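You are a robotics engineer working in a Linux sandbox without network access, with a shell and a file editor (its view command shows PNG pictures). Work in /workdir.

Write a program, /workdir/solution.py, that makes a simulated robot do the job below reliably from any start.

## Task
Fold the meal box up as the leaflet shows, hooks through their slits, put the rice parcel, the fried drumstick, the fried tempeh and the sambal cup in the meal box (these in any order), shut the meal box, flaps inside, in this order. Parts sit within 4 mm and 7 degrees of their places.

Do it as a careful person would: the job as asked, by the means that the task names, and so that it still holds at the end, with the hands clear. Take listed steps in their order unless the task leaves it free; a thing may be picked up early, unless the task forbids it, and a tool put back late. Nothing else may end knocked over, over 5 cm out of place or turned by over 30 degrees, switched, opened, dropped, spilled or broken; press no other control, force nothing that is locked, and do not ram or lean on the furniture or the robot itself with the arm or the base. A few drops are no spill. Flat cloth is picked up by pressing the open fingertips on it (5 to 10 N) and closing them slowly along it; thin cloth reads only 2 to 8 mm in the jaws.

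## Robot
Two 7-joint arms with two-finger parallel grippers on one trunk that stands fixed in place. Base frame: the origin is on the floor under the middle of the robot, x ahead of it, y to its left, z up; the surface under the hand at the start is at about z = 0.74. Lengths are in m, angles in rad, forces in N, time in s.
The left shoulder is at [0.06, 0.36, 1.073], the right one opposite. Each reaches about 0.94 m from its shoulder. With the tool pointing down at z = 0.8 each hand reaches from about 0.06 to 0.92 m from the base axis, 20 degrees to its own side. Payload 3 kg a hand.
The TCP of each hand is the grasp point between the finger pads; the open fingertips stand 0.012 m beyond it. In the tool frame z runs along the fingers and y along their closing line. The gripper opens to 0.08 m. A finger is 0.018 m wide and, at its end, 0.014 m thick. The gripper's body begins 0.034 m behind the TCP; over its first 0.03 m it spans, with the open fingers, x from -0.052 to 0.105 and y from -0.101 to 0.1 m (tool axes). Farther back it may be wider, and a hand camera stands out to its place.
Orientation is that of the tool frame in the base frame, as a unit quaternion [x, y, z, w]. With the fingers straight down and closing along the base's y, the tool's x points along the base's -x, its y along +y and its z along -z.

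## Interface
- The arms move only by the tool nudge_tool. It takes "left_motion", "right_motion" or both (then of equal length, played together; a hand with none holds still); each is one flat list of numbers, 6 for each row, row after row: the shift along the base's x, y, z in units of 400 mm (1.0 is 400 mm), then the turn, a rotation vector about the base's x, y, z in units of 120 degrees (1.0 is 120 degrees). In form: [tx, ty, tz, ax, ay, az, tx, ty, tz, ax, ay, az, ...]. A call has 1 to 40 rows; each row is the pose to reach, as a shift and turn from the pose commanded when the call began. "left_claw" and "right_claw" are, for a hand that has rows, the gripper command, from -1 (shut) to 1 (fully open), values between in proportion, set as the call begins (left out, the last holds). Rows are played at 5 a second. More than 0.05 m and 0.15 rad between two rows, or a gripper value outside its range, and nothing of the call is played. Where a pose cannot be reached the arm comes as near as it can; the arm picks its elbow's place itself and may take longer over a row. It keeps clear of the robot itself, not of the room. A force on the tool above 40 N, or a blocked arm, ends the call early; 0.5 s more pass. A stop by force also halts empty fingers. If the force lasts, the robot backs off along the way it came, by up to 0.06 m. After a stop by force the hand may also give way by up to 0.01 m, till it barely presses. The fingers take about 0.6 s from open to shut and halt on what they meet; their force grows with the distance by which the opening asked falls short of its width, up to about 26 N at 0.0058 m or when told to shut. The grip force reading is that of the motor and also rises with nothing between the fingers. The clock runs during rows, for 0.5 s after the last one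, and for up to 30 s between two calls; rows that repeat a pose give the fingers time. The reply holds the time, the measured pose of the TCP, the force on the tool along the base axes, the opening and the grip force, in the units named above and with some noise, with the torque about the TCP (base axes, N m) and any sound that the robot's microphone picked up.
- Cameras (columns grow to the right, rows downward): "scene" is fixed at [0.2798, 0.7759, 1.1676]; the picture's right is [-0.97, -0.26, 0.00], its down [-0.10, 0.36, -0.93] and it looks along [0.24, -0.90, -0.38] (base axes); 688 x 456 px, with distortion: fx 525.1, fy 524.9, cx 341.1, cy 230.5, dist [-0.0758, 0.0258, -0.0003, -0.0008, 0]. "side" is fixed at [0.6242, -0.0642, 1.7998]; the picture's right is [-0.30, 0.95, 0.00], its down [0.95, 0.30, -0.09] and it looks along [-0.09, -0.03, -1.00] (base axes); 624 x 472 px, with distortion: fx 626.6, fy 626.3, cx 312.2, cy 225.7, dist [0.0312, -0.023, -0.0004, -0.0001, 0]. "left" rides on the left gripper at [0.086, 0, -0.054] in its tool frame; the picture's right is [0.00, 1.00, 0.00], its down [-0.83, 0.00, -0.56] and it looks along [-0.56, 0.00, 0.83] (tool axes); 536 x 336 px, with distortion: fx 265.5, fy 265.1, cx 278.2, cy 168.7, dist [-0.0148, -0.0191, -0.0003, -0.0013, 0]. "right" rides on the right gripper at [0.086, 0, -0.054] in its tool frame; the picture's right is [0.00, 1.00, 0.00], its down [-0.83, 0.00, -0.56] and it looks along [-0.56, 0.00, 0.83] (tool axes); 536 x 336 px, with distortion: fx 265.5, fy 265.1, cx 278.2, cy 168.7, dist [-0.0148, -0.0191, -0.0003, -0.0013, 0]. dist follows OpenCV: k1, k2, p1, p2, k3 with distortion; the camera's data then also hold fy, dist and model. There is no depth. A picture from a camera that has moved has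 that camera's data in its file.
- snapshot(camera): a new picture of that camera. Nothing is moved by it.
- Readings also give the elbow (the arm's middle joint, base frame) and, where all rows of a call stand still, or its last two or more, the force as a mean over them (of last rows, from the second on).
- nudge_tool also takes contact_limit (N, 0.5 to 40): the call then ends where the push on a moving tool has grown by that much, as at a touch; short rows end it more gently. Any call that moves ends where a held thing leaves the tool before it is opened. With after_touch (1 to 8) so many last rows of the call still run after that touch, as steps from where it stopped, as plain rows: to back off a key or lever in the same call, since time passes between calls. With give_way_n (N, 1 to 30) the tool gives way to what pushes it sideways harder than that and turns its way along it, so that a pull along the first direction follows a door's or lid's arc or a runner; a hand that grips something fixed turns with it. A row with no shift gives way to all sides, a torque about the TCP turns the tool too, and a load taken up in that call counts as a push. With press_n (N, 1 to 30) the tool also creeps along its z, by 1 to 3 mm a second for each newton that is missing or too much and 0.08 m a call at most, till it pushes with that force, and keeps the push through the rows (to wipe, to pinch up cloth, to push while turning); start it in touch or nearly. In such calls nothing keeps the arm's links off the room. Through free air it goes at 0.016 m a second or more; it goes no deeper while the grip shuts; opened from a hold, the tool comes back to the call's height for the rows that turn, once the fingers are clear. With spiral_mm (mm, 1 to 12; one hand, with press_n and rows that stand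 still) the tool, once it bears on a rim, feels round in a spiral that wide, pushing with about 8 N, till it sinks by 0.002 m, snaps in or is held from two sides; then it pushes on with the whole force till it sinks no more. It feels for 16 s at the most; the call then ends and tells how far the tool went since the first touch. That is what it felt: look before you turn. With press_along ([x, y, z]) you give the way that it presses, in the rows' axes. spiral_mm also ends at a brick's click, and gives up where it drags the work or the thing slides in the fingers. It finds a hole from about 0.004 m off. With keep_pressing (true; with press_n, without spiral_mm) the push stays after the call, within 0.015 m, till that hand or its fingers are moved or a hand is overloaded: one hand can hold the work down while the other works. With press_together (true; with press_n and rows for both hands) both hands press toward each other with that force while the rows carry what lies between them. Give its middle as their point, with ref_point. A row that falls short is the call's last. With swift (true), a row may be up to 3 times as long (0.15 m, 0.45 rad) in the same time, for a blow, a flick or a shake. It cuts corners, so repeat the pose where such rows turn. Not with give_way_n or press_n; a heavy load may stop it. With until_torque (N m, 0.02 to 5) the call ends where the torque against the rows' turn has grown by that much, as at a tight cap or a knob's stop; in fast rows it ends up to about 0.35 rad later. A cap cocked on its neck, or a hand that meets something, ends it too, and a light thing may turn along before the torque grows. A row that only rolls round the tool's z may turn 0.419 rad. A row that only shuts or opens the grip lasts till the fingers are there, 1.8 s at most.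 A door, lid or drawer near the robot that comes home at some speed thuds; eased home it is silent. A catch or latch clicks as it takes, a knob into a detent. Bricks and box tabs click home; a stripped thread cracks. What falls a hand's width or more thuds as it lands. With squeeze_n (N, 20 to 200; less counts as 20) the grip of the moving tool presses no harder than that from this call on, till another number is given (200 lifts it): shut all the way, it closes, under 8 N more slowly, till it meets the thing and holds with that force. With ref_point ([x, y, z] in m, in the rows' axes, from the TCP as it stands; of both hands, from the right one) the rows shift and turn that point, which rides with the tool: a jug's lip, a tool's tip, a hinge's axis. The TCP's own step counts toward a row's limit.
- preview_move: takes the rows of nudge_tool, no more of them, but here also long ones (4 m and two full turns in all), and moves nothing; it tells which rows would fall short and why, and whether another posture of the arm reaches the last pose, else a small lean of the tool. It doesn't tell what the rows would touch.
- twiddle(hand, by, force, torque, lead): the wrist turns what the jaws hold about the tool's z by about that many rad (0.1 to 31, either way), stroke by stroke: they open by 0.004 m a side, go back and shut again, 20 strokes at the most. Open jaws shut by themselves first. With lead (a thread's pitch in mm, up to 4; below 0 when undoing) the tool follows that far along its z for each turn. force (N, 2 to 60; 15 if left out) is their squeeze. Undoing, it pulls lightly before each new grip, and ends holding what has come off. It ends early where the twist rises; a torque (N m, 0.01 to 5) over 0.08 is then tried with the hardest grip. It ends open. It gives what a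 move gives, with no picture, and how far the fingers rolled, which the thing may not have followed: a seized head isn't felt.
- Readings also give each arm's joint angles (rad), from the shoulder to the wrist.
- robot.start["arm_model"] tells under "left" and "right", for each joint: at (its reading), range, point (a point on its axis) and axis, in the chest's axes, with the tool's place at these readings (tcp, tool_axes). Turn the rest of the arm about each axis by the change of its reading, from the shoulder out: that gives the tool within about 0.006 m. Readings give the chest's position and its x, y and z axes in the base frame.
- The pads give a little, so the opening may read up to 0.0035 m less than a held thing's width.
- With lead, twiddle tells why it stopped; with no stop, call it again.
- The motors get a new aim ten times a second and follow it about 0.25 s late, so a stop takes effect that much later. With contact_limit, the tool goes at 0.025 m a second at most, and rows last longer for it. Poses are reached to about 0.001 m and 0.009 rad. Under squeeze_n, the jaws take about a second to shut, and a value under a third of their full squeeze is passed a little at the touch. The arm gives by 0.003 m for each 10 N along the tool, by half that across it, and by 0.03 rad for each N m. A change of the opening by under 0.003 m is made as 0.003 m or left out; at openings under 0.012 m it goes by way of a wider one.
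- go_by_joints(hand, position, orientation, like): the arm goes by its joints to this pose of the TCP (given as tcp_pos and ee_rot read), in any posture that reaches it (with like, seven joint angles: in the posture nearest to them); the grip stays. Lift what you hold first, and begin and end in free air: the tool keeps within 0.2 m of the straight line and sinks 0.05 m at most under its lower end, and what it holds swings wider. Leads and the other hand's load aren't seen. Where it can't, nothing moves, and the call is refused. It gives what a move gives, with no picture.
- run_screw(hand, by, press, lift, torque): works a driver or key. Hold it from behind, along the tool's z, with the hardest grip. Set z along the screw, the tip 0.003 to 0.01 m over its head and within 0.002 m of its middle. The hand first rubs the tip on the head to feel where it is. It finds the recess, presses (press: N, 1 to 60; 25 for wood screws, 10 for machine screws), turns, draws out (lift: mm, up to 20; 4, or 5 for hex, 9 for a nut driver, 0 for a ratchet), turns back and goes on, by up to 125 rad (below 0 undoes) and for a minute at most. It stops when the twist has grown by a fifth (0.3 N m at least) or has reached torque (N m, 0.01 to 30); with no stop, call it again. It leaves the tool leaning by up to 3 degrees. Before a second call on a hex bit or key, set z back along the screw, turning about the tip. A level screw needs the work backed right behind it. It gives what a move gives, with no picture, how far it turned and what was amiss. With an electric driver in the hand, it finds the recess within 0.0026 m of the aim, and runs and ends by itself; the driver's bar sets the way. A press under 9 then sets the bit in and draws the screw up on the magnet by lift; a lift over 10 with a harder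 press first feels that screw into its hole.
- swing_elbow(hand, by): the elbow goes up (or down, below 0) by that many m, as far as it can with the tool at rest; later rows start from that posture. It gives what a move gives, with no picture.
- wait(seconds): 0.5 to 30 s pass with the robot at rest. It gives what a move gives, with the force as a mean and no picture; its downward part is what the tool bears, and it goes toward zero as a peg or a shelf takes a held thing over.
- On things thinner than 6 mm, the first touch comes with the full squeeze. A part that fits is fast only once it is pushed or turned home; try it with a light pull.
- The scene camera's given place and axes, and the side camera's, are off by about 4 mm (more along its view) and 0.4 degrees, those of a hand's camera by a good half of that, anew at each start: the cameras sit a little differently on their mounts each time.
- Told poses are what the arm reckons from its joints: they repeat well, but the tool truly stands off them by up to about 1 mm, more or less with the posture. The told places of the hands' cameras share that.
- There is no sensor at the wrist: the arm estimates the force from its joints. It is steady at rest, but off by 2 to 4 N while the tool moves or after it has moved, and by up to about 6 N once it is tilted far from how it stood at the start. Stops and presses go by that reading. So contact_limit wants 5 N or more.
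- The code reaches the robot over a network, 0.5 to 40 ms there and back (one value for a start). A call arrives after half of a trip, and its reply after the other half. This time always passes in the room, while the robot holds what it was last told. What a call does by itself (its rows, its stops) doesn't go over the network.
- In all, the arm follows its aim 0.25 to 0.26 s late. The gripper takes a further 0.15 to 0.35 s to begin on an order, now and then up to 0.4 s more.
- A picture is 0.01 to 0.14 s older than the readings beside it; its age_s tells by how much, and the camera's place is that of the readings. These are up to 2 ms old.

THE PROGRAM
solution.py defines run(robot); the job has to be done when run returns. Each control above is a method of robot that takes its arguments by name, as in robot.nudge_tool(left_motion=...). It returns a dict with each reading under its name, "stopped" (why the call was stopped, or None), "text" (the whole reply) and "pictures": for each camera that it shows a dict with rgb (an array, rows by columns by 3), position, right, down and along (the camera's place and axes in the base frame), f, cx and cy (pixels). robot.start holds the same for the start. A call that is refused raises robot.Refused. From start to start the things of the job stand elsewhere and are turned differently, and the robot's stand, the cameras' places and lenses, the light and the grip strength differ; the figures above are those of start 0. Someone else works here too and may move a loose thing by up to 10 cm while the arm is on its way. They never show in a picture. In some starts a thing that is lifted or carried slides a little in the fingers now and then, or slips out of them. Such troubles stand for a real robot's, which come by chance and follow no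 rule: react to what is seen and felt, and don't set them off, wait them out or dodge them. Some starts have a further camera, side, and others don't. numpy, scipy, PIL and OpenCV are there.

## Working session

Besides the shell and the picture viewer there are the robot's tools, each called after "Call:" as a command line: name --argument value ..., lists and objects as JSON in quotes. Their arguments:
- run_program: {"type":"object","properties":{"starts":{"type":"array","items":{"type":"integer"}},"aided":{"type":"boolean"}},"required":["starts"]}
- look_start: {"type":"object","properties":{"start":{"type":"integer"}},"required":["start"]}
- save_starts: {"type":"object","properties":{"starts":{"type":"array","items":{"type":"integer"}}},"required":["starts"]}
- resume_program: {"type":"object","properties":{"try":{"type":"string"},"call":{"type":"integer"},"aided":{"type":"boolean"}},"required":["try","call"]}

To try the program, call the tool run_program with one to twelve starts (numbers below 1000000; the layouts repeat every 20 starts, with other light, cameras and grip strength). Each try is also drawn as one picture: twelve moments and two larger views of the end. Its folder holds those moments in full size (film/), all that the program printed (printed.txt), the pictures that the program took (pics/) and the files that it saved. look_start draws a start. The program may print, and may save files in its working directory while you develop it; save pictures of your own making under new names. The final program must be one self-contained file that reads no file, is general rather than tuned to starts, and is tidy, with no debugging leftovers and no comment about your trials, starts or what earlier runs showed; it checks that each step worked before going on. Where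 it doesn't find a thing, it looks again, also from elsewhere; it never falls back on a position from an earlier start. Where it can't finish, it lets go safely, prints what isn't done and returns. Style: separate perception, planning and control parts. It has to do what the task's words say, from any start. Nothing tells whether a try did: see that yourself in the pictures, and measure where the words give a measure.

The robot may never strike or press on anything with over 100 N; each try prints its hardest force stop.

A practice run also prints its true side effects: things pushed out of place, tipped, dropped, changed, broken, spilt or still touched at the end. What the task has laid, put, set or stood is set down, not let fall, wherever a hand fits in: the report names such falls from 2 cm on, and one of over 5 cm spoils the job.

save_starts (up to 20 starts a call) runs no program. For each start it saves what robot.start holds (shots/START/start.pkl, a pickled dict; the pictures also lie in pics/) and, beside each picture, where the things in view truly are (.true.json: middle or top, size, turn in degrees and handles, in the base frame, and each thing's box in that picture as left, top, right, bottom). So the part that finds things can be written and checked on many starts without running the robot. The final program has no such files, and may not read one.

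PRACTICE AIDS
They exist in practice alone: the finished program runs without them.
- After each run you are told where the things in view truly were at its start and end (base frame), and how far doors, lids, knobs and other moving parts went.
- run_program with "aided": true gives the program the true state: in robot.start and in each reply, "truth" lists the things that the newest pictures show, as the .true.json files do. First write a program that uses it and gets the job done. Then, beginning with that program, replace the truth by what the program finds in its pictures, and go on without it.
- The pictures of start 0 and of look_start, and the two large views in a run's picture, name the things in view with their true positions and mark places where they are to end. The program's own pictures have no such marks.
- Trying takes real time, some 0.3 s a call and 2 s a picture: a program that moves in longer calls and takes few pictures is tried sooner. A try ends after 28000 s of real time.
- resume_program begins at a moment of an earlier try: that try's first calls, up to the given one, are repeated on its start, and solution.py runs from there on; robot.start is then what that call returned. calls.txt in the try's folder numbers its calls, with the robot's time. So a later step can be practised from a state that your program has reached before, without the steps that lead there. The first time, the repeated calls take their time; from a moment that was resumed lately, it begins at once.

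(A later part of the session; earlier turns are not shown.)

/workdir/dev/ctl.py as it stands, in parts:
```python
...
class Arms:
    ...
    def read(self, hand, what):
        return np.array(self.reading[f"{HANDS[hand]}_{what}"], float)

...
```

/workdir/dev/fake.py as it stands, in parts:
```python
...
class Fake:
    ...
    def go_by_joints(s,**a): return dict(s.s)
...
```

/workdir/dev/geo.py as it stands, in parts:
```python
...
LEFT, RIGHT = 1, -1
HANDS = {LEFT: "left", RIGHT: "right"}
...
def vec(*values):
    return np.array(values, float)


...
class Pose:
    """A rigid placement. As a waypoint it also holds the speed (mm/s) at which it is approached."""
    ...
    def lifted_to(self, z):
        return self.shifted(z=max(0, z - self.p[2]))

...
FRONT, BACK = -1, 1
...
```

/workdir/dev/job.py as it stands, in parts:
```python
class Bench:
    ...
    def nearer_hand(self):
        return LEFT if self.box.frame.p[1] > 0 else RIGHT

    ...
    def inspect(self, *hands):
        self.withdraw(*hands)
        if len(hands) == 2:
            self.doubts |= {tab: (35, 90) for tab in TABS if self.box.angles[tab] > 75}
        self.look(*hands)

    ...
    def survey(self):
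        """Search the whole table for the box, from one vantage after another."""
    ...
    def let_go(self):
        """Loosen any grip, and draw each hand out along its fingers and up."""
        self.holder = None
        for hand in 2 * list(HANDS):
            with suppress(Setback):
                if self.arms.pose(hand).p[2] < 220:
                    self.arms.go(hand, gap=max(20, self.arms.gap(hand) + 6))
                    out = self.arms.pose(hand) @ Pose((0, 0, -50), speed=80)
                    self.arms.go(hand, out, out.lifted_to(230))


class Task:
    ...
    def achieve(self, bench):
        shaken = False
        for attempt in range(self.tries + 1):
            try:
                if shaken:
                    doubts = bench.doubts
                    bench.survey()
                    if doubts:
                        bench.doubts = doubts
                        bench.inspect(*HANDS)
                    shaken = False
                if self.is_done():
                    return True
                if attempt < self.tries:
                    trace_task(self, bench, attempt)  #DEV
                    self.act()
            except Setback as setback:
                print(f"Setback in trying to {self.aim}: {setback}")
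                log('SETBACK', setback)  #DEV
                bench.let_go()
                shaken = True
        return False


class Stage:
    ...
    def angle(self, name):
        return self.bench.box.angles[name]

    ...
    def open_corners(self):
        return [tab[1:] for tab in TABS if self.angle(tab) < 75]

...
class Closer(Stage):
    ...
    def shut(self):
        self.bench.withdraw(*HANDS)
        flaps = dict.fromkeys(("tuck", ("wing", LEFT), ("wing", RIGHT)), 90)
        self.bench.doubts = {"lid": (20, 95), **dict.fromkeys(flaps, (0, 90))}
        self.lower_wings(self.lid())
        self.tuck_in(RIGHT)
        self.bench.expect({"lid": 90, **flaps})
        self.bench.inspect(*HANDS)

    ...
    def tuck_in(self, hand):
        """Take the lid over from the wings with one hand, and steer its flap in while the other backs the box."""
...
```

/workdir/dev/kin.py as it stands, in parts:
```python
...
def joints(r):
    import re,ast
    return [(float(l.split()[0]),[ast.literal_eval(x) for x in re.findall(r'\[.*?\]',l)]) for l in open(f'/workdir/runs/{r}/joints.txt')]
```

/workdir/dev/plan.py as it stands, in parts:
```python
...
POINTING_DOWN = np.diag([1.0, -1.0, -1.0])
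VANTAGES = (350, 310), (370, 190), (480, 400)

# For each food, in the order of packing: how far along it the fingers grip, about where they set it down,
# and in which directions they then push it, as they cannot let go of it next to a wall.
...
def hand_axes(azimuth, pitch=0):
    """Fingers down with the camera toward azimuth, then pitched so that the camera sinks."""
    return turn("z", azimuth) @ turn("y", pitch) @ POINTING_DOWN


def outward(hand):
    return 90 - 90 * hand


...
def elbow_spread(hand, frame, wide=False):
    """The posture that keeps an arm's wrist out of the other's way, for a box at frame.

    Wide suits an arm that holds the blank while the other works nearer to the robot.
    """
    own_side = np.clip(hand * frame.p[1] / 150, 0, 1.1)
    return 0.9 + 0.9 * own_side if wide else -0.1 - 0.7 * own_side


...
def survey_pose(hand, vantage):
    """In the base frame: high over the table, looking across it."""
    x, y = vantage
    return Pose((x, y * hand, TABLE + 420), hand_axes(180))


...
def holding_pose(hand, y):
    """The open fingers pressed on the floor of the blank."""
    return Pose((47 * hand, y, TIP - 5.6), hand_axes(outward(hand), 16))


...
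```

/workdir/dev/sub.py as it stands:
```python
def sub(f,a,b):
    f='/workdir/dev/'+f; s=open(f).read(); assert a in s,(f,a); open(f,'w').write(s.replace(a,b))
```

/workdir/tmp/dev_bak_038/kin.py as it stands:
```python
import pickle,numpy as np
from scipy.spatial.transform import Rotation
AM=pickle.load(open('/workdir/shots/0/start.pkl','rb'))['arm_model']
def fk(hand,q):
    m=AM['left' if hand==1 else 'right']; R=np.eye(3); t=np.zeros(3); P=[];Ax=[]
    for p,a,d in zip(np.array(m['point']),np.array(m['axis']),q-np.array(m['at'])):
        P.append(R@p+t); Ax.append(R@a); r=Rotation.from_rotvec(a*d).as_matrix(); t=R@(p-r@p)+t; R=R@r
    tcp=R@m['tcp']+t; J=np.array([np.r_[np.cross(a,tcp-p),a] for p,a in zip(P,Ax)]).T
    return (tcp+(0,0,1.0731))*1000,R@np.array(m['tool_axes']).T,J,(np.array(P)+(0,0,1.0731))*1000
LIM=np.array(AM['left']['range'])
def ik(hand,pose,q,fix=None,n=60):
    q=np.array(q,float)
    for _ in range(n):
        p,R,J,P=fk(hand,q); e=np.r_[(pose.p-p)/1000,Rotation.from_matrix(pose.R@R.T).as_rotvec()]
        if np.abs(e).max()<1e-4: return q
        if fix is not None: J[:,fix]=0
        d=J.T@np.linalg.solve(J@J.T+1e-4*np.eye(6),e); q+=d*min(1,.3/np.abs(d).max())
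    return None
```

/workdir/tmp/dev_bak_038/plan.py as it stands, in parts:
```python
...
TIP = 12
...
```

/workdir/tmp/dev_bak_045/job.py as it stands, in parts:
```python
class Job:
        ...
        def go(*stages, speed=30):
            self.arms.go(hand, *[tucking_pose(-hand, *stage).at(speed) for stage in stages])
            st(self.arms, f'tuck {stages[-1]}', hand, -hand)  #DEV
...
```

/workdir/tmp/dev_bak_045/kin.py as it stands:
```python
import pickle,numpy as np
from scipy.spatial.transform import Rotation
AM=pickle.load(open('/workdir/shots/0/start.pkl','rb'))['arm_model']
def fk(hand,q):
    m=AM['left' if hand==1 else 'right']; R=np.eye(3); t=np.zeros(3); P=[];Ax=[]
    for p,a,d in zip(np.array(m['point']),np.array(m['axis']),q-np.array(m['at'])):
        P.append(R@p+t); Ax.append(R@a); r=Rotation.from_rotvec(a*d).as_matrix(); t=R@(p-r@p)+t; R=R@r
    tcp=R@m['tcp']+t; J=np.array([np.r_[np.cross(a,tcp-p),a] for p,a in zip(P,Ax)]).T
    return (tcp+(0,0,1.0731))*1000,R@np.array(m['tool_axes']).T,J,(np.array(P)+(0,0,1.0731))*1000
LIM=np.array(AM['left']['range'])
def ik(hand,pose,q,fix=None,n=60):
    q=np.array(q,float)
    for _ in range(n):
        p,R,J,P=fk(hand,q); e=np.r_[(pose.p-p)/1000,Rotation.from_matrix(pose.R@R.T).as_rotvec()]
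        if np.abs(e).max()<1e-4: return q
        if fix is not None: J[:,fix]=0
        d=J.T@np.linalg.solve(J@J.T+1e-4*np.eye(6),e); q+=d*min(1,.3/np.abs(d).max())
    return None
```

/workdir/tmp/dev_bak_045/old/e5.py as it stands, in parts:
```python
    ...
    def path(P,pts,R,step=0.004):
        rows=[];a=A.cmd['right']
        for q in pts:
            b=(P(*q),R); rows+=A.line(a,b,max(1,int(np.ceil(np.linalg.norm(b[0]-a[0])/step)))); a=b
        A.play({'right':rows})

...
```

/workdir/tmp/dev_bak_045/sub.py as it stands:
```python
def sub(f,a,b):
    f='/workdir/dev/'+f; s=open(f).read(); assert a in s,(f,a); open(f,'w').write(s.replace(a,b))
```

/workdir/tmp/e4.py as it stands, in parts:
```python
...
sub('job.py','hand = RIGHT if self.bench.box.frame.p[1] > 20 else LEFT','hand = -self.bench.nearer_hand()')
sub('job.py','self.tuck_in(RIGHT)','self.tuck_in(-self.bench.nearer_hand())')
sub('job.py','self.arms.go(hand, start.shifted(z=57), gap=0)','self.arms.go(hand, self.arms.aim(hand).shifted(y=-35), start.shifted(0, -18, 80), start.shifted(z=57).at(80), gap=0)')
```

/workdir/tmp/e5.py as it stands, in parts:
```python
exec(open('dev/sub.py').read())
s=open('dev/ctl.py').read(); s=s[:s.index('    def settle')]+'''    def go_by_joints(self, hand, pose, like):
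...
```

```bash
cd /workdir && python3 - <<'E'
exec(open('dev/sub.py').read())
sub('plan.py','Pose((47 * hand, y, TIP - 5.6), hand_axes(outward(hand), 16))','Pose((55 * hand, y, TIP - 7), hand_axes(outward(hand), 4))')
sub('plan.py','if wide else -0.1 - 0.7 * own_side','if wide else 0.6')
E
python3 dev/mk.py && time dev/K 2>&1 | cut -c1-220
```

```text
L5 e440 at [555.   0.] slides 2 t631
    2 rlim -0.08 q3=2.82 t79
L6 e340 at [ 460. -120.] slides 2 t648
    2 rlim -0.08 q4=3.00 t98
    6 rjump -0.40 q5 t180
    7 rjump -0.11 q5 t196; rlim -0.14 q4=3.05 t196
    8 rlim -0.03 q4=2.95 t210
    18 rlim -0.03 q4=2.94 t570
L8 e440 at [555.   0.] slides 1 t609
    2 llim -0.07 q3=2.82 t54
L10 e440 at [555. -95.] slides 1 t601
    21 lreach -1.00 [626. -70. 791.] t586
L11 e340 at [ 470. -140.] slides 2 t656
    2 arms -7.00 (18, 4, 5) t80; rlim -0.04 q4=2.96 t107
    6 rjump -0.30 q5 t191
    7 rlim -0.14 q4=3.06 t208
    8 rlim -0.02 q4=2.94 t223
    18 rlim -0.03 q4=2.94 t578
L13 e390 at [ 515. -135.] slides 2 t642
    7 rlim -0.00 q4=2.92 t204
L15 e440 at [ 510. -160.] slides 2 t645
    7 rlim -0.05 q4=2.97 t203
    13 arms -2.00 (23, 4, 3) t337
    21 lreach -1.00 [626. -98. 801.] t629
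L17 e440 at [555.   0.] slides 1 t611
    2 rlim -0.08 q3=2.82 t71
    17 llim -0.18 q7=2.14 t490
L19 e390 at [520. -35.] slides 2 t655
    2 llim -0.04 q3=2.78 t91
real	0m47.423s
user	1m33.004s
sys	0m0.665s
```

```bash
cd /workdir && grep -n "^==" runs/051_start11/log.txt | head -20; python3 - <<'E'
import sys; sys.path.insert(0,'dev')
import kin
print(kin.LIM)
for t,j in kin.joints('051_start11'):
    if j[2][3]>2.9: print(t,j[2])
E
grep -n "SHORT\|^goal" runs/051_start11/log.txt | cut -c1-250
```

```text
1:== 0 find the blank and the table's edge 1.0
6:== 1 slide the blank to the table's edge 6.6
10:== 1 slide the blank to the table's edge 61.2
14:== 2 calibrate the cameras 80.4
25:== 3 fold up the left wall 124.0
32:== 4 fold up the right wall 152.6
41:== 5 fold the front right hook 185.2
47:== 6 fold the back right hook 206.1
52:== 7 crease the right wing 222.6
57:== 8 bend the back right tab 241.9
64:== 9 fold the front left hook 260.1
70:== 10 fold the back left hook 282.4
78:== 10 fold the back left hook RETRY 313.4
[[-2.86234  2.86234]
 [-1.72788  1.72788]
 [-2.86234  2.86234]
 [ 0.10472  3.03687]
 [-2.86234  2.86234]
 [-0.57596  3.12414]
 [-3.64774  2.07694]]
121.0 [-0.195, -0.609, 0.417, 2.991, 0.6, 0.771, -1.841]
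230.5 [1.216, 0.354, -0.679, 2.997, -0.473, 0.012, -0.525]
235.8 [1.29, 0.236, -0.698, 2.983, -0.471, 0.143, -0.487]
236.7 [1.311, 0.244, -0.803, 3.018, -0.539, 0.098, -0.499]
5:goal 342 [ 472. -130.  740.]
72:SHORT [(1, array([141.4,  76. ,  14.2]), array([141.4,  76.6,  29.8]), [0.504, 0.532, 0.325, 2.215, -0.592, 0.744, -0.288])]
81:SHORT [(1, array([141.4,  76. ,  14.2]), array([141.2,  75.3,  18. ]), [-0.094, 0.864, 0.927, 2.149, -1.114, 1.049, 0.007])]
84:SHORT [(1, array([126.2,  75.6, 230. ]), array([129.9,  76.2,  53.1]), [-0.389, 1.494, 1.414, 2.112, -1.548, 1.705, 0.112])]
86:SHORT [(1, array([114.9,  75.1, 230. ]), array([115.3,  74.3, 129.1]), [-0.367, 1.37, 1.527, 2.084, -1.384, 1.744, 0.099])]
88:SHORT [(1, array([439.3, 133.2, 420. ]), array([115.2,  74.3, 138.4]), [-0.368, 1.358, 1.541, 2.082, -1.365, 1.751, 0.096])]
90:SHORT [(1, array([319.8, 110. , 420. ]), array([115.5,  74.6, 159.2]), [-0.374, 1.332, 1.576, 2.079, -1.328, 1.77, 0.091])]
92:SHORT [(1, array([532.8,   5.7, 420. ]), array([115.6,  74.5, 159.1]), [-0.374, 1.332, 1.576, 2.079, -1.328, 1.77, 0.091])]
95:SHORT [(1, array([100.2,  74.5, 230. ]), array([115.5,  74.6, 159.1]), [-0.374, 1.332, 1.576, 2.079, -1.328, 1.77, 0.091])]
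97:SHORT [(1, array([100.2,  74.5, 230. ]), array([115.5,  74.6, 159.1]), [-0.374, 1.332, 1.576, 2.079, -1.328, 1.77, 0.091])]
99:SHORT [(1, array([439.3, 133.2, 420. ]), array([115.5,  74.6, 159.1]), [-0.374, 1.332, 1.576, 2.079, -1.328, 1.77, 0.091])]
101:SHORT [(1, array([319.8, 110. , 420. ]), array([115.5,  74.6, 159.1]), [-0.374, 1.332, 1.576, 2.079, -1.328, 1.77, 0.091])]
103:SHORT [(1, array([532.8,   5.7, 420. ]), array([115.5,  74.6, 159.1]), [-0.374, 1.332, 1.576, 2.079, -1.328, 1.77, 0.091])]
106:SHORT [(1, array([100.2,  74.5, 230. ]), array([115.5,  74.6, 159.1]), [-0.374, 1.332, 1.576, 2.079, -1.328, 1.77, 0.091])]
108:SHORT [(1, array([100.2,  74.5, 230. ]), array([115.5,  74.6, 159.1]), [-0.374, 1.332, 1.576, 2.079, -1.328, 1.77, 0.091])]
110:SHORT [(1, array([439.3, 133.2, 420. ]), array([115.5,  74.6, 159.1]), [-0.374, 1.332, 1.576, 2.079, -1.328, 1.77, 0.091])]
112:SHORT [(1, array([319.8, 110. , 420. ]), array([115.5,  74.6, 159.1]), [-0.374, 1.332, 1.576, 2.079, -1.328, 1.77, 0.091])]
114:SHORT [(1, array([532.8,   5.7, 420. ]), array([115.5,  74.6, 159.1]), [-0.374, 1.332, 1.576, 2.079, -1.328, 1.77, 0.091])]
117:SHORT [(1, array([100.3,  74.5, 230. ]), array([115.5,  74.6, 159.1]), [-0.374, 1.332, 1.576, 2.079, -1.328, 1.77, 0.091])]
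119:SHORT [(1, array([100.2,  74.5, 230. ]), array([115.5,  74.6, 159.1]), [-0.374, 1.332, 1.576, 2.079, -1.328, 1.77, 0.091])]
121:SHORT [(1, array([100.2,  74.5, 230. ]), array([115.5,  74.6, 159.1]), [-0.374, 1.332, 1.576, 2.079, -1.328, 1.77, 0.091])]
123:SHORT [(1, array([100.2,  74.5, 230. ]), array([115.5,  74.6, 159.1]), [-0.374, 1.332, 1.576, 2.079, -1.328, 1.77, 0.091])]
```

```bash
cd /workdir && python3 - <<'E'
exec(open('dev/sub.py').read())
sub('plan.py','if wide else 0.6','if wide else 0.3 + 0.5 * own_side')
sub('job.py','self.tuck_in(RIGHT)','self.tuck_in(-self.bench.nearer_hand())')
E
python3 dev/mk.py && time dev/K 2>&1 | cut -c1-220
```

```text
L6 e340 at [ 460. -120.] slides 2 t652
    2 rlim -0.07 q4=2.99 t102
    6 rjump -0.45 q5 t186
    7 rjump -0.18 q5 t202; rlim -0.14 q4=3.05 t202
    8 rlim -0.03 q4=2.95 t218
    18 rlim -0.03 q4=2.94 t576
L11 e340 at [ 470. -140.] slides 2 t654
    1 relbow -13.80 [ -81. -134. 1262.] t71
    2 arms -7.00 (18, 4, 5) t78; rlim -0.03 q4=2.95 t105
    6 rjump -0.41 q5 t191
    7 rjump -0.10 q5 t207; rlim -0.14 q4=3.06 t208
    8 rlim -0.02 q4=2.93 t223
    15 rjump -0.13 q5 t457
    18 rlim -0.03 q4=2.94 t576
L13 e390 at [ 515. -135.] slides 2 t642
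    7 rlim -0.01 q4=2.92 t200
L15 e440 at [ 510. -160.] slides 2 t639
    7 rlim -0.06 q4=2.97 t203
    21 arms -2.00 (23, 4, 2) t625
L17 e440 at [555.   0.] slides 1 t621
    17 llim -0.09 q7=2.05 t496
real	0m45.365s
user	1m29.063s
sys	0m0.638s
```

```bash
cd /workdir
python3 dev/ksim.py -b 2 12 15 2>&1 | cut -c1-260
```

```text
L2 e440 at [545. -15.] slides 2 t635
    13 lpalm -25.83 RWG[88. 51. 89.] t362; lbulge -15.00 LID[88. 33. 86.] t362; lcam -5.29 LID[88. 96. 81.] t361; lrod -6.00 RWG[88. 87. 84.] t361; llink7 -11.57 TF[88. 51. 89.] t362; rbulge -5.52 LWG[-117.   35.   38.] t358
    14 rpalm -25.74 LID[57. 73. 61.] t396; rbulge -15.40 LID[-79.  42.  61.] t394; rrod -7.34 LWG[-56.  71.  61.] t394; rlink7 -37.30 TF[73. 56. 61.] t397
    20 lpalm -26.60 TF[ -0. -24. 115.] t595; lfing -8.31 TF[ -0.  37. 203.] t597
    21 lpalm -25.56 LID[-19. -19.  78.] t626; lbulge -11.85 TF[-19. -36.  98.] t623; lrod -3.08 TF[-19. -14.  82.] t625; lfing -9.34 TF[-19. -48. 165.] t614; llink7 -8.88 TF[-19. -27.  72.] t631; rpalm -7.75 LID[ 90. -10.  97.] t611; rbulge -3.51 TF[ 94. -10. 
L12 e440 at [535.  55.] slides 1 t601
    13 lbulge -5.52 RWG[117.  35.  38.] t320; rpalm -25.83 LWG[-88.  51.  89.] t323; rbulge -15.00 LID[-88.  42.  88.] t324; rcam -5.29 LID[-88.  96.  81.] t322; rrod -6.00 LID[-88.  69.  89.] t323; rlink7 -11.50 TF[-88.  51.  89.] t323
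    14 lpalm -26.02 LWG[-73.  47.  61.] t356; lbulge -15.40 LID[84. 29. 61.] t353; lrod -6.93 LID[-84.  25.  61.] t357; llink7 -37.31 TF[-65.  57.  61.] t356
    20 lpalm -26.60 TF[ -0. -24. 115.] t560; lfing -8.31 TF[  0.  37. 203.] t562
    21 lpalm -7.75 LID[-90. -10.  97.] t577; lbulge -3.51 TF[-94. -10.  97.] t576; rpalm -25.56 LID[ 19. -19.  78.] t593; rbulge -11.85 TF[ 19. -36.  98.] t590; rrod -3.08 TF[ 19. -14.  82.] t591; rfing -9.34 TF[ 19. -48. 165.] t580; rlink7 -8.79 TF[ 19. -27. 
L15 e440 at [ 510. -160.] slides 2 t639
    7 rlim -0.06 q4=2.97 t203
    13 lpalm -25.83 RWG[88. 51. 89.] t363; lbulge -15.00 RWG[88. 42. 88.] t363; lcam -5.29 LID[88. 96. 81.] t362; lrod -6.00 RWG[88. 87. 84.] t362; llink7 -11.57 TF[88. 51. 89.] t363; rbulge -5.52 LWG[-117.   35.   38.] t359
    14 rpalm -26.33 LWG[-73.  44.  61.] t395; rbulge -15.40 LID[12. 70. 61.] t396; rcam -0.16 RWG[ 88. -12.  59.] t398; rrod -7.40 LID[-46.  65.  61.] t395; rlink7 -38.65 TF[-56.  59.  61.] t395
    20 lpalm -26.60 TF[  0. -24. 115.] t597; lfing -8.31 TF[  0.  37. 203.] t600
    21 arms -2.00 (23, 4, 2) t625; lpalm -25.56 LID[-19. -19.  78.] t628; lbulge -11.85 TF[-19. -36.  98.] t625; lrod -3.08 TF[-19. -14.  82.] t627; lfing -9.34 TF[-19. -48. 165.] t616; llink7 -8.88 TF[-19. -27.  72.] t633; rpalm -7.75 LID[ 90. -10.  97.] t613
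```

```bash
cd /workdir && python3 - <<'E'
exec(open('dev/sub.py').read())
sub('job.py','''                    self.arms.go(hand, out, out.lifted_to(230))
''','''                    self.arms.go(hand, out, out.lifted_to(260))

    def recover(self):
        """After a setback: untangle the arms, and see afresh where the box is and how it stands."""
        for hand in HANDS:
            with suppress(Setback):
                self.arms.go_by_joints(hand, survey_pose(hand, VANTAGES[0]), EASY_POSTURE)
        doubts = self.doubts
        if self.box.angles["wall", BACK] > 75:
            doubts = self.doubts = {"lid": (-30, 50), "tuck": (-30, 60)} | doubts
        self.survey()
        if doubts:
            self.doubts = doubts
            self.inspect(*HANDS)
''')
sub('job.py','''                    doubts = bench.doubts
                    bench.survey()
                    if doubts:
                        bench.doubts = doubts
                        bench.inspect(*HANDS)
''','''                    bench.recover()
''')
sub('plan.py','''VANTAGES = (350, 310), (370, 190), (480, 400)
''','''VANTAGES = (350, 310), (370, 190), (480, 400)
EASY_POSTURE = vec(0, -0.5, 0.1, 2.4, 0, 1.2, 0)
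''')
sub('job.py','if self.angle(tab) < 75]','if self.angle(tab) < 72]')
sub('job.py','if self.box.angles[tab] > 75}','if self.box.angles[tab] > 72}')
E
python3 dev/mk.py && python3 dev/fake.py 10 | tail -3
```

```text
The meal box is folded, filled and shut.
calls 241 pics 91 time 562.2
```

Call:
run_program --starts '[2,6,12,15]' --aided true

```text
start 2: the program ran to its end; ended at 856 s after 512 calls; force stops 1, the hardest at 40 N; side effects: none; picture: runs/053_start2/film.png
truly, at the start (base frame, m): meal box middle [0.573, -0.093, 0.741], turned -97.0 degrees; rice parcel middle [0.581, -0.472, 0.76], turned 44.0 degrees; meal box inside top [0.573, -0.093, 0.741], turned -97.0 degrees; fried drumstick middle [0.711, 0.249, 0.759], turned 64.0 degrees; fried tempeh middle [0.797, 0.216, 0.753], turned 50.0 degrees; sambal cup middle [0.652, -0.536, 0.757], turned 48.0 degrees; meal box back right hook middle [0.632, -0.237, 0.741], turned to 0.0 degrees (shut 90.0, open 0.0); meal box right wall middle [0.558, -0.21, 0.741], turned to 0.0 degrees (shut 90.0, open 0.0); meal box back right corner tab middle [0.644, -0.212, 0.741], turned to 0.0 degrees (shut 90.0, open 0.0); pink tray middle [0.611, -0.499, 0.746], turned 48.0 degrees; meal box front right hook middle [0.481, -0.218, 0.741], turned to 0.0 degrees (shut 90.0, open 0.0); meal box left wall middle [0.588, 0.023, 0.741], turned to 0.0 degrees (shut 90.0, open 0.0); meal box front left hook middle [0.515, 0.051, 0.741], turned to 0.0 degrees (shut 90.0, open 0.0); meal box back left hook middle [0.666, 0.031, 0.741], turned to 0.0 degrees (shut 90.0, open 0.0); meal box front left corner tab middle [0.503, 0.026, 0.741], turned to 0.0 degrees (shut 90.0, open 0.0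); meal box front right corner tab middle [0.475, -0.19, 0.741], turned to 0.0 degrees (shut 90.0, open 0.0)
truly, at the end (base frame, m): meal box middle [0.554, 0.0, 0.741], turned -87.0 degrees; fried drumstick middle [0.557, 0.052, 0.756], turned 77.0 degrees; sambal cup middle [0.521, -0.004, 0.754], turned 34.0 degrees; meal box right lid wing middle [0.559, -0.086, 0.8], turned to 86.3 degrees (shut 90.0, open 0.0); meal box left lid wing middle [0.551, 0.086, 0.8], turned to 88.7 degrees (shut 90.0, open 0.0); meal box right wall middle [0.558, -0.088, 0.77], turned to 89.6 degrees (shut 90.0, open 0.0); meal box left wall middle [0.55, 0.088, 0.77], turned to 90.6 degrees (shut 90.0, open 0.0); meal box back left corner tab middle [0.59, 0.092, 0.768], turned to 90.4 degrees (shut 90.0, open 0.0); meal box front right corner tab middle [0.518, -0.092, 0.768], turned to 89.9 degrees (shut 90.0, open 0.0); meal box back right corner tab middle [0.598, -0.088, 0.768], turned to 89.9 degrees (shut 90.0, open 0.0); meal box front left corner tab middle [0.51, 0.089, 0.768], turned to 90.0 degrees (shut 90.0, open 0.0); meal box lid middle [0.556, 0.0, 0.809], turned to 78.8 degrees (shut 90.0, open 0.0); meal box tuck flap middle [0.489, -0.003, 0.813], turned to 46.3 degrees (shut 90.0, open 0.0); meal box back wall middle [0.612, 0.003, 0.769], turned to 89.9 degrees (shut 90.0, open 0.0); meal box front wall middle [0.496, -0.002, 0.769], turned to 89.2 degrees (shut 90.0, open 0.0); yellow tray middle [0.74, 0.248, 0.746], turned 56.0 degrees
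truly, parts that move: meal box back right hook turns from 90 (shut) to 0 (open) degrees: 0 at the start, -0.3 to 172 on the way, 87.9 at the end; meal box right wall turns from 90 (shut) to 0 (open) degrees: 0 at the start, 0 to 167.3 on the way, 89.6 at the end; meal box back right corner tab turns from 90 (shut) to 0 (open) degrees: 0 at the start, -0.1 to 122.8 on the way, 89.9 at the end; meal box front right hook turns from 90 (shut) to 0 (open) degrees: 0 at the start, -0.3 to 172 on the way, 87.5 at the end; meal box left wall turns from 90 (shut) to 0 (open) degrees: 0 at the start, 0 to 167.5 on the way, 90.6 at the end; meal box front left hook turns from 90 (shut) to 0 (open) degrees: 0 at the start, -0.1 to 172 on the way, 90.9 at the end; meal box back left hook turns from 90 (shut) to 0 (open) degrees: 0 at the start, -0.1 to 172 on the way, 88.2 at the end; meal box front left corner tab turns from 90 (shut) to 0 (open) degrees: 0 at the start, -0.2 to 90.7 on the way, 90 at the end
Setback in trying to bend the back left tab: a move was stopped in row 5 (left hand): the force on the tool passed its limit at 40 N (the readings are from after the stop); the commanded pose is now the measured one
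Not done: shut the lid with its flaps inside

start 6: the program ran to its end; ended at 808 s after 476 calls; force stops 0; side effects: none; picture: runs/053_start6/film.png
truly, at the start (base frame, m): meal box middle [0.503, -0.11, 0.741], turned -127.0 degrees; rice parcel middle [0.648, -0.543, 0.76], turned -67.0 degrees; meal box inside top [0.503, -0.11, 0.741], turned -127.0 degrees; fried drumstick middle [0.545, 0.187, 0.759], turned -76.0 degrees; fried tempeh middle [0.459, 0.158, 0.753], turned -90.0 degrees; sambal cup middle [0.563, -0.586, 0.757], turned -63.0 degrees; meal box front left corner tab middle [0.5, 0.029, 0.741], turned to 0.0 degrees (shut 90.0, open 0.0); meal box front left hook middle [0.523, 0.044, 0.741], turned to 0.0 degrees (shut 90.0, open 0.0); meal box left wall middle [0.573, -0.016, 0.741], turned to 0.0 degrees (shut 90.0, open 0.0); meal box front wall middle [0.434, -0.057, 0.741], turned to -0.0 degrees (shut 90.0, open 0.0); yellow tray middle [0.523, 0.17, 0.746], turned -84.0 degrees; meal box back left hook middle [0.645, -0.048, 0.741], turned to 0.0 degrees (shut 90.0, open 0.0); meal box back left corner tab middle [0.637, -0.074, 0.741], turned to 0.0 degrees (shut 90.0, open 0.0); pink tray middle [0.612, -0.561, 0.746], turned -63.0 degrees; meal box front right corner tab middle [0.369, -0.145, 0.741], turned to 0.0 degrees (shut 90.0, open 0.0); meal box back wall middle [0.572, -0.162, 0.741], turned to -0.0 degrees (shut 90.0, open 0.0)
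truly, at the end (base frame, m): meal box middle [0.462, -0.114, 0.741], turned -90.0 degrees; rice parcel middle [0.482, -0.16, 0.757], turned -81.0 degrees; fried drumstick middle [0.463, -0.062, 0.756], turned 76.0 degrees; fried tempeh middle [0.486, -0.112, 0.75], turned -3.0 degrees; sambal cup middle [0.431, -0.122, 0.754], turned -49.0 degrees; meal box left lid wing middle [0.466, -0.027, 0.816], turned to 86.1 degrees (shut 90.0, open 0.0); meal box right lid wing middle [0.466, -0.2, 0.816], turned to 88.6 degrees (shut 90.0, open 0.0); meal box tuck flap middle [0.407, -0.114, 0.848], turned to 43.6 degrees (shut 90.0, open 0.0); meal box lid middle [0.47, -0.114, 0.825], turned to 62.3 degrees (shut 90.0, open 0.0); meal box left wall middle [0.463, -0.025, 0.77], turned to 89.6 degrees (shut 90.0, open 0.0); meal box right wall middle [0.462, -0.202, 0.77], turned to 90.5 degrees (shut 90.0, open 0.0); meal box back right corner tab middle [0.502, -0.204, 0.768], turned to 90.4 degrees (shut 90.0, open 0.0); meal box front left corner tab middle [0.423, -0.024, 0.768], turned to 89.9 degrees (shut 90.0, open 0.0); meal box back left corner tab middle [0.502, -0.024, 0.768], turned to 90.0 degrees (shut 90.0, open 0.0); meal box front right corner tab middle [0.423, -0.204, 0.768], turned to 90.0 degrees (shut 90.0, open 0.0); yellow tray middle [0.523, 0.17, 0.746], turned -84.0 degrees
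truly, parts that move: meal box front left corner tab turns from 90 (shut) to 0 (open) degrees: 0 at the start, -0.2 to 90.7 on the way, 89.9 at the end; meal box front left hook turns from 90 (shut) to 0 (open) degrees: 0 at the start, -0.1 to 172 on the way, 87.7 at the end; meal box left wall turns from 90 (shut) to 0 (open) degrees: 0 at the start, 0 to 167.6 on the way, 89.6 at the end; meal box front wall turns from 90 (shut) to 0 (open) degrees: -0 at the start, -0 to 90.5 on the way, 89.8 at the end; meal box back left hook turns from 90 (shut) to 0 (open) degrees: 0 at the start, -0.3 to 172 on the way, 88.1 at the end; meal box back left corner tab turns from 90 (shut) to 0 (open) degrees: 0 at the start, -0.2 to 123.3 on the way, 90 at the end; meal box front right corner tab turns from 90 (shut) to 0 (open) degrees: 0 at the start, -0.2 to 90.7 on the way, 90 at the end; meal box back wall turns from 90 (shut) to 0 (open) degrees: -0 at the start, -0 to 90.5 on the way, 89.7 at the end
Not done: shut the lid with its flaps inside

start 12: the program ran to its end; ended at 805 s after 493 calls; force stops 0; side effects: none; picture: runs/053_start12/film.png
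truly, at the start (base frame, m): meal box middle [0.687, 0.057, 0.741], turned 103.0 degrees; rice parcel middle [0.524, -0.214, 0.76], turned 4.0 degrees; meal box inside top [0.687, 0.057, 0.741], turned 103.0 degrees; fried drumstick middle [0.688, 0.405, 0.759], turned -34.0 degrees; fried tempeh middle [0.643, 0.325, 0.753], turned -48.0 degrees; sambal cup middle [0.537, -0.308, 0.757], turned 8.0 degrees; meal box left lid wing middle [0.539, -0.074, 0.741], turned to 0.0 degrees (shut 90.0, open 0.0); meal box back left hook middle [0.642, -0.092, 0.741], turned to 0.0 degrees (shut 90.0, open 0.0); meal box back left corner tab middle [0.627, -0.068, 0.741], turned to 0.0 degrees (shut 90.0, open 0.0); pink tray middle [0.53, -0.254, 0.746], turned 8.0 degrees; meal box lid middle [0.518, 0.019, 0.741], turned to -0.0 degrees (shut 90.0, open 0.0); meal box left wall middle [0.712, -0.057, 0.741], turned to 0.0 degrees (shut 90.0, open 0.0); meal box tuck flap middle [0.449, 0.003, 0.741], turned to 0.0 degrees (shut 90.0, open 0.0); meal box back wall middle [0.602, 0.038, 0.741], turned to -0.0 degrees (shut 90.0, open 0.0); yellow tray middle [0.683, 0.377, 0.746], turned -42.0 degrees; meal box back right hook middle [0.583, 0.172, 0.741], turned to 0.0 degrees (shut 90.0, open 0.0)
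truly, at the end (base frame, m): meal box middle [0.554, 0.056, 0.741], turned -89.0 degrees; rice parcel middle [0.575, 0.007, 0.757], turned -73.0 degrees; fried drumstick middle [0.549, 0.087, 0.756], turned 89.0 degrees; fried tempeh middle [0.562, 0.052, 0.75], turned 10.0 degrees; sambal cup middle [0.518, 0.027, 0.754], turned -9.0 degrees; meal box left lid wing middle [0.559, 0.142, 0.818], turned to 89.1 degrees (shut 90.0, open 0.0); meal box right lid wing middle [0.561, -0.03, 0.818], turned to 86.6 degrees (shut 90.0, open 0.0); meal box tuck flap middle [0.501, 0.055, 0.852], turned to 41.4 degrees (shut 90.0, open 0.0); meal box lid middle [0.564, 0.056, 0.827], turned to 61.7 degrees (shut 90.0, open 0.0); meal box left wall middle [0.553, 0.144, 0.77], turned to 90.7 degrees (shut 90.0, open 0.0); meal box right wall middle [0.555, -0.032, 0.77], turned to 89.8 degrees (shut 90.0, open 0.0); meal box back left corner tab middle [0.594, 0.146, 0.768], turned to 90.4 degrees (shut 90.0, open 0.0); meal box front left corner tab middle [0.513, 0.146, 0.768], turned to 90.0 degrees (shut 90.0, open 0.0); meal box back right corner tab middle [0.596, -0.034, 0.768], turned to 90.3 degrees (shut 90.0, open 0.0); meal box front right corner tab middle [0.515, -0.035, 0.768], turned to 90.1 degrees (shut 90.0, open 0.0); meal box back right hook middle [0.574, -0.029, 0.76], turned to 88.1 degrees (shut 90.0, open 0.0)
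truly, parts that move: meal box left lid wing turns from 90 (shut) to 0 (open) degrees: 0 at the start, 0 to 125.5 on the way, 89.1 at the end; meal box back left hook turns from 90 (shut) to 0 (open) degrees: 0 at the start, -0.2 to 172 on the way, 85.5 at the end; meal box back left corner tab turns from 90 (shut) to 0 (open) degrees: 0 at the start, -0.1 to 124.4 on the way, 90.4 at the end; meal box lid turns from 90 (shut) to 0 (open) degrees: -0 at the start, -3.2 to 89.1 on the way, 61.7 at the end; meal box left wall turns from 90 (shut) to 0 (open) degrees: 0 at the start, 0 to 167.9 on the way, 90.7 at the end; meal box tuck flap turns from 90 (shut) to 0 (open) degrees: 0 at the start, 0 to 99.2 on the way, 41.4 at the end; meal box back wall turns from 90 (shut) to 0 (open) degrees: -0 at the start, -0 to 90.5 on the way, 88.5 at the end; meal box back right hook turns from 90 (shut) to 0 (open) degrees: 0 at the start, -0.2 to 172 on the way, 88.1 at the end
Setback in carrying the sambal cup: something is in its way
Setback in carrying the sambal cup: something is in its way
Not done: shut the lid with its flaps inside

start 15: the program ran to its end; ended at 378 s after 221 calls; force stops 1, the hardest at 40 N; side effects: none; picture: runs/053_start15/film.png
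truly, at the start (base frame, m): meal box middle [0.553, -0.203, 0.741], turned -106.0 degrees; rice parcel middle [0.658, -0.466, 0.76], turned 67.0 degrees; meal box inside top [0.553, -0.203, 0.741], turned -106.0 degrees; fried drumstick middle [0.722, 0.155, 0.759], turned -38.0 degrees; fried tempeh middle [0.671, 0.078, 0.753], turned -52.0 degrees; sambal cup middle [0.748, -0.497, 0.757], turned 71.0 degrees; meal box right wall middle [0.52, -0.316, 0.741], turned to 0.0 degrees (shut 90.0, open 0.0); meal box back right hook middle [0.588, -0.354, 0.741], turned to 0.0 degrees (shut 90.0, open 0.0); meal box front right hook middle [0.442, -0.311, 0.741], turned to 0.0 degrees (shut 90.0, open 0.0); meal box back right corner tab middle [0.604, -0.332, 0.741], turned to 0.0 degrees (shut 90.0, open 0.0); meal box front left hook middle [0.519, -0.052, 0.741], turned to 0.0 degrees (shut 90.0, open 0.0); meal box front right corner tab middle [0.441, -0.283, 0.741], turned to 0.0 degrees (shut 90.0, open 0.0); yellow tray middle [0.714, 0.127, 0.746], turned -46.0 degrees; meal box front left corner tab middle [0.502, -0.075, 0.741], turned to 0.0 degrees (shut 90.0, open 0.0); meal box left wall middle [0.587, -0.091, 0.741], turned to 0.0 degrees (shut 90.0, open 0.0); meal box right lid wing middle [0.692, -0.344, 0.741], turned to 0.0 degrees (shut 90.0, open 0.0)
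truly, at the end (base frame, m): meal box middle [0.514, -0.144, 0.741], turned 92.0 degrees; rice parcel middle [0.658, -0.466, 0.76], turned 67.0 degrees; meal box inside top [0.514, -0.144, 0.742], turned 92.0 degrees; fried drumstick middle [0.722, 0.155, 0.759], turned -38.0 degrees; fried tempeh middle [0.671, 0.078, 0.753], turned -52.0 degrees; sambal cup middle [0.748, -0.497, 0.757], turned 71.0 degrees; meal box back left hook middle [0.441, -0.252, 0.778], turned to 88.3 degrees (shut 90.0, open 0.0); meal box left wall middle [0.517, -0.231, 0.77], turned to 91.5 degrees (shut 90.0, open 0.0); meal box right wall middle [0.511, -0.056, 0.77], turned to 91.0 degrees (shut 90.0, open 0.0); meal box back left corner tab middle [0.432, -0.246, 0.757], turned to 61.6 degrees (shut 90.0, open 0.0); meal box back wall middle [0.427, -0.147, 0.74], turned to -1.3 degrees (shut 90.0, open 0.0); meal box front right hook middle [0.586, -0.011, 0.746], turned to 87.3 degrees (shut 90.0, open 0.0); meal box back right hook middle [0.433, -0.016, 0.746], turned to 87.5 degrees (shut 90.0, open 0.0); meal box front right corner tab middle [0.596, -0.032, 0.741], turned to 0.1 degrees (shut 90.0, open 0.0); meal box back right corner tab middle [0.425, -0.038, 0.741], turned to 0.2 degrees (shut 90.0, open 0.0); meal box left lid wing middle [0.345, -0.244, 0.743], turned to 31.5 degrees (shut 90.0, open 0.0)
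truly, parts that move: meal box right wall turns from 90 (shut) to 0 (open) degrees: 0 at the start, -0.1 to 168.6 on the way, 91 at the end; meal box back right hook turns from 90 (shut) to 0 (open) degrees: 0 at the start, -0.5 to 172 on the way, 87.5 at the end; meal box front right hook turns from 90 (shut) to 0 (open) degrees: 0 at the start, -0.2 to 172 on the way, 87.3 at the end; meal box back right corner tab turns from 90 (shut) to 0 (open) degrees: 0 at the start, -0.1 to 0.8 on the way, 0.2 at the end; meal box front left hook turns from 90 (shut) to 0 (open) degrees: 0 at the start, -0.1 to 172 on the way, 88.2 at the end; meal box front right corner tab turns from 90 (shut) to 0 (open) degrees: 0 at the start, -0.2 to 0.3 on the way, 0.1 at the end; meal box front left corner tab turns from 90 (shut) to 0 (open) degrees: 0 at the start, -0.2 to 0.5 on the way, 0.5 at the end; meal box left wall turns from 90 (shut) to 0 (open) degrees: 0 at the start, -0.5 to 168.9 on the way, 91.5 at the end
Setback in trying to slide the blank to the table's edge: a move was stopped in row 11 (right hand): the force on the tool passed its limit at 40 N (the readings are from after the stop); the commanded pose is now the measured one
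Not done: crease the left wing; bend the back left tab; hook in the four corners; turn the box round; put the rice parcel in the box; put the fried tempeh in the box; put the fried drumstick in the box; put the sambal cup in the box; crease the tuck flap; bend the lid forward; shut the lid with its flaps inside
```

```bash
cd /workdir && dev/S 4; for s in 2 6; do sed -n '/^== 19/,$p' runs/053_start$s/log.txt | cut -c1-200; done
```

```text
15:51
# 053_start12
   0 goal 436 [551.  55. 740.]
   13 == 13 hook in the four corners RETRY 340.0
   13 == 13 hook in the four corners RETRY 361.6
   13 == 13 hook in the four corners RETRY 393.1
   18 SETBACK something is in its way
   18 == 18 put the sambal cup in the box RETRY 652.8
   18 SETBACK something is in its way
   18 == 18 put the sambal cup in the box RETRY 690.1
   21 END 803.8 LID=61.7 TF=41.4 RW=89.8 RWG=86.6 BW=88.5 BRT=90.3 BRH=88.1 FRT=90.1 FRH=87.8 LW=90.7 LWG=89.1 FW=88.5 BLT=90.4 BLH=85.5
   worst [(3.4, '98'), (2.6, '71'), (2.5, '62'), (2.2, '64')] amin (0.44, '78')
# 053_start15
   0 goal 440 [ 510. -140.  740.]
   1 SETBACK a move was stopped in row 11 (right hand): the force on the tool passed its limit at 40 N (the readings are from after the
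   11 == 11 crease the left wing RETRY 334.8
   11 == 11 crease the left wing RETRY 347.1
   11 == 11 crease the left wing RETRY 358.8
   11 END 378.3 LID=-0.9 TF=-0 RW=91 RWG=-0 BW=-1.3 BRT=0.2 BRH=87.5 FRT=0.1 FRH=87.3 LW=91.5 LWG=31.5 FW=0.3 BLT=61.6 BLH=88.3 FLT=0.5 
   worst [(1.8, '37'), (1.7, '36'), (1.6, '35'), (1.6, '34')] amin (0.79, '24')
# 053_start2
   0 goal 442 [557.   0. 740.]
   12 SETBACK a move was stopped in row 5 (left hand): the force on the tool passed its limit at 40 N (the readings are from after the s
   12 == 12 bend the back left tab RETRY 353.7
   13 == 13 hook in the four corners RETRY 417.6
   13 == 13 hook in the four corners RETRY 442.4
   13 == 13 hook in the four corners RETRY 474.4
   21 END 855.4 LID=78.8 TF=46.3 RW=89.6 RWG=86.3 BW=89.9 BRT=89.9 BRH=87.9 FRT=89.9 FRH=87.5 LW=90.6 LWG=88.7 FW=89.2 BLT=90.4 BLH=88.2
   worst [(3.3, '80'), (2.8, '69'), (2.8, '56'), (2.7, '93')] amin (0.41, '91')
# 053_start6
   0 goal 342 [ 472. -110.  740.]
   6 == 6 fold the back right hook RETRY 230.3
   13 == 13 hook in the four corners RETRY 397.9
   13 == 13 hook in the four corners RETRY 422.1
   13 == 13 hook in the four corners RETRY 454.2
   21 END 805.1 LID=62.3 TF=43.6 RW=90.5 RWG=88.6 BW=89.7 BRT=90.4 BRH=88.2 FRT=90 FRH=91.1 LW=89.6 LWG=86.1 FW=89.8 BLT=90 BLH=88.1 FLT
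   worst [(1.7, '76'), (1.6, '93'), (1.5, '78'), (1.5, '69')] amin (0.42, '83')
== 19 crease the tuck flap 761.3
LOOK93 769.5 lr [542.3  -0.7] -90.2 a0.60 err[ 2.7 -0.6] 0.3 LID=0/-0 BRT=88/90 FRT=89/90 BLT=83/91 FLT=83/90
pinched 1.10 773.3 l[0.2 0.  0.6] F[ 0.  1. -0.] | [-3.  1.  1.] 0 t0 LID=-1.2
rolled 776.4 l[0.2 0.2 0.7] F[-2. -1. -2.] | [-3. 25.  2.] 0 t1 LID=8 TF=79
LOOK95 787.5 lr [562.   -0.6] -89.2 a0.54 err[ 2.6 -1. ] -0.3 LID=1/1 TF=36/31 BRT=89/90 FRT=90/90 BLT=82/91 FLT=84/90
== 20 bend the lid forward 787.5
lid bent 799.3 l[-0.1 -0.7  1. ] F[-0.  1.  1.] | [-3. -3.  1.] 0 t0 LID=63.8 TF=31.4
LOOK97 809.9 lr [557.6   0.8] -88.7 a0.59 err[ 1.1 -1.4] 0.2 LID=33/32 TF=33/31 BRT=87/90 FRT=88/90 BLT=84/90 FLT=83/90
== 21 shut the lid with its flaps inside 809.9
wings 0.0 0.0 817.2 l[-0.3 -0.6 -0.3] F[ 0.  1. -1.] r[ 0.2 -0.6  0.2] F[ 4. -0. -2.] | [-1.  1.  1.] -0 t0 
wings 23.9 23.9 818.5 l[ 0.2 -0.3 -0.6] F[ 2.  1. -1.] r[-0.3 -0.3  0. ] F[ 2.  1. -1.] | [-1.  1.  1.] -0 t0 LID=31.7
wings 24.5 24.5 821.3 l[ 0.1 -0.   0.2] F[ 1. -1.  0.] r[-0.1 -0.5 -0.1] F[ 3.  0. -0.] | [-1.  0.  1.] -0 t0 LID=26.5 LWG=102 RWG=97.8
wings 24.1 24.1 822.8 l[-0.3  0.2  0.2] F[-1.  1.  1.] r[ 0.6  0.1 -0.1] F[ 6. -0. -2.] | [-1. -1.  1.] -0 t0 LID=35.6 LWG=113.7 RWG=106.5
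wings 24.1 24.1 824.5 l[-0.5  0.8  0.4] F[-0. -0.  1.] r[ 0.6 -0.4  0.2] F[ 3.  1. -1.] | [-1. -2.  1.] -0 t0 LWG=110.3
on lid 830.9 r[-0.1 -0.2  0.6] F[ 1. -0. -2.] | [ 1. -4.  1.] 1 t0 LID=57.4 LWG=95.5 RWG=86.2
tuck (68, -92, 87) 833.6 r[-0.1 -0.2  0.5] F[ 2. -0. -1.] | [ 1. -4.  1.] 1 t0 LID=65.5 LWG=89.2
tuck (68, -71, 80) 839.7 r[-0.3 -0.6  1.1] F[ 2. -1. -1.] | [-0.  2.  1.] 1 t0 FRT=89.9 FW=89.3 LID=66.7 TF=37.4
tuck (68, -49, 65) 841.4 r[-0.2 -0.4  2.6] F[ 2. -3.  4.] | [-0.  3.  1.] 2 t0 LID=64.1 TF=95.8
tuck (79, -55, 62) 842.5 r[-0.   1.   1.8] F[1. 0. 2.] | [1. 1. 1.] 2 t0 LID=74.3 TF=97
tuck (80, -64, 62) 843.5 r[ 0.4 -0.4  0.6] F[2. 1. 0.] | [ 1. -5.  1.] 2 t0 LID=76.6 TF=87.6
tuck (88, -64, 62) 846.6 r[-0.2 -0.4  0.4] F[ 1. -0. -2.] | [ 1. -4.  1.] 2 t0 BRT=89.9 LID=86.2 TF=50.1
tuck (91.5, -64, 60) 847.5 r[-0.1 -0.4  1.5] F[ 1. -2. -0.] | [ 1. -4.  1.] 2 t0 LID=88.3 TF=46.4
LOOK99 855.4 lr [553.1  -0.3] -87.2 a0.62 err[ 0.3 -0.9] -0.1 LID=81/79 TF=45/46 RWG=33/86 BRT=85/90 FRT=87/90 LWG=51/89 BLT=86/90 FLT=86/90
END 855.4 LID=78.8 TF=46.3 RW=89.6 RWG=86.3 BW=89.9 BRT=89.9 BRH=87.9 FRT=89.9 FRH=87.5 LW=90.6 LWG=88.7 FW=89.2 BLT=90.4 BLH=88.2 FLT=90 FLH=90.9
== 19 crease the tuck flap 728.8
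LOOK87 738.0 lr [ 444.9 -113.6] -89.9 a0.62 err[0.6 0.9] 0.5 LID=-2/-2 BRT=89/91 FRT=88/90 BLT=88/90 FLT=86/90
pinched 1.10 741.7 l[-0.2 -0.3 -0.2] F[-1. -1.  1.] | [-1. -1.  1.] -0 t0 LID=-2.7
rolled 744.9 l[0.2 0.5 0.6] F[-1. -1.  0.] | [-1. 25.  2.] -0 t1 LID=7.8 TF=78.7
LOOK89 753.3 lr [ 466.5 -112.9] -89.1 a0.64 err[0.9 0.5] 0.3 LID=0/1 TF=36/31 BRT=89/90 FRT=88/90 BLT=87/90 FLT=86/90
== 20 bend the lid forward 753.3
lid bent 761.1 l[-0.2  0.   0.7] F[-1.  1.  2.] | [ 0. -2.  1.] 0 t0 LID=64.5 TF=31.3
LOOK91 766.3 lr [ 465.9 -112.9] -88.7 a0.64 err[-0.   0.9] 0.6 LID=32/32 TF=31/31 BRT=88/90 FRT=87/90 BLT=88/90 FLT=86/90
== 21 shut the lid with its flaps inside 766.3
wings 0.0 0.0 769.7 l[-0.3  0.1  0.6] F[-1. -1.  0.] r[ 0.2 -0.2  0. ] F[-0. -1.  0.] | [ 0. -1.  1.] -0 t0 
wings 24.0 24.0 771.0 l[-0.2  0.2  0.1] F[-1. -0.  1.] r[-0.6  0.   0.1] F[-1. -1. -2.] | [ 0. -1.  1.] -0 t0 LID=32.2
wings 24.5 24.3 773.7 l[-0.8  0.6  0.9] F[-1. -0.  0.] r[0.2 0.5 0.4] F[ 1. -2. -1.] | [ 0. -1.  1.] -0 t0 LID=25.4 LWG=94.3 RWG=99.2
wings 24.0 24.1 776.0 l[-0.1 -0.2  0.4] F[-1. -1.  1.] r[1.  0.2 0.6] F[2. 0. 0.] | [ 4. -4.  1.] -0 t0 LID=32.7 LWG=95.7 RWG=120.4
wings 24.0 24.1 777.6 l[ 0.  -0.1 -0.2] F[-3. -1.  1.] r[ 0.3 -0.1  1. ] F[ 0. -1.  2.] | [ 4. -5.  1.] -0 t0 LWG=96.9 RWG=122.7
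on lid 784.1 l[0.4 0.5 0.7] F[-0.  0.  2.] | [ 2. -6.  1.] -1 t0 LID=56.5 LWG=86.4 RWG=104.5
tuck (68, -92, 87) 786.7 l[ 0.5 -0.3  0. ] F[-0.  0.  2.] | [ 2. -7.  1.] -1 t0 LID=65.4 RWG=89
tuck (68, -71, 80) 792.7 l[ 0.4 -0.6  1. ] F[-3. -3.  5.] | [1. 3. 1.] -1 t0 FLT=90 LID=67.4 TF=32.2
tuck (68, -49, 65) 794.4 l[ 1.4 -1.2  4.1] F[-1. -5.  8.] | [2. 4. 1.] -1 t0 BW=89.8 LID=63.8 TF=90.7
tuck (79, -55, 62) 795.5 l[ 0.8 -0.1  2.4] F[-2. -2.  5.] | [1. 2. 1.] -1 t0 LID=75.1 TF=92.6
tuck (80, -64, 62) 796.4 l[0.3 0.6 0.6] F[-3.  1.  4.] | [ 1. -5.  1.] -1 t0 LID=77 TF=88
tuck (88, -64, 62) 799.4 l[ 0.8 -0.2  0.6] F[-1. -2.  4.] | [ 1. -4.  1.] -1 t0 BLT=90 FW=89.8 LID=86.6 TF=47.8
tuck (91.5, -64, 60) 800.3 l[ 0.7 -0.2  1.7] F[-2. -2.  6.] | [ 1. -4.  1.] -1 t0 LID=88.8 TF=43.8
LOOK93 805.1 lr [ 463.6 -113.8] -89.6 a0.55 err[-0.2  1.6] 0.4 LID=63/62 TF=44/44 RWG=91/89 BRT=87/90 FRT=87/90 LWG=89/86 BLT=88/90 FLT=87/90
END 805.1 LID=62.3 TF=43.6 RW=90.5 RWG=88.6 BW=89.7 BRT=90.4 BRH=88.2 FRT=90 FRH=91.1 LW=89.6 LWG=86.1 FW=89.8 BLT=90 BLH=88.1 FLT=89.9 FLH=87.7
```

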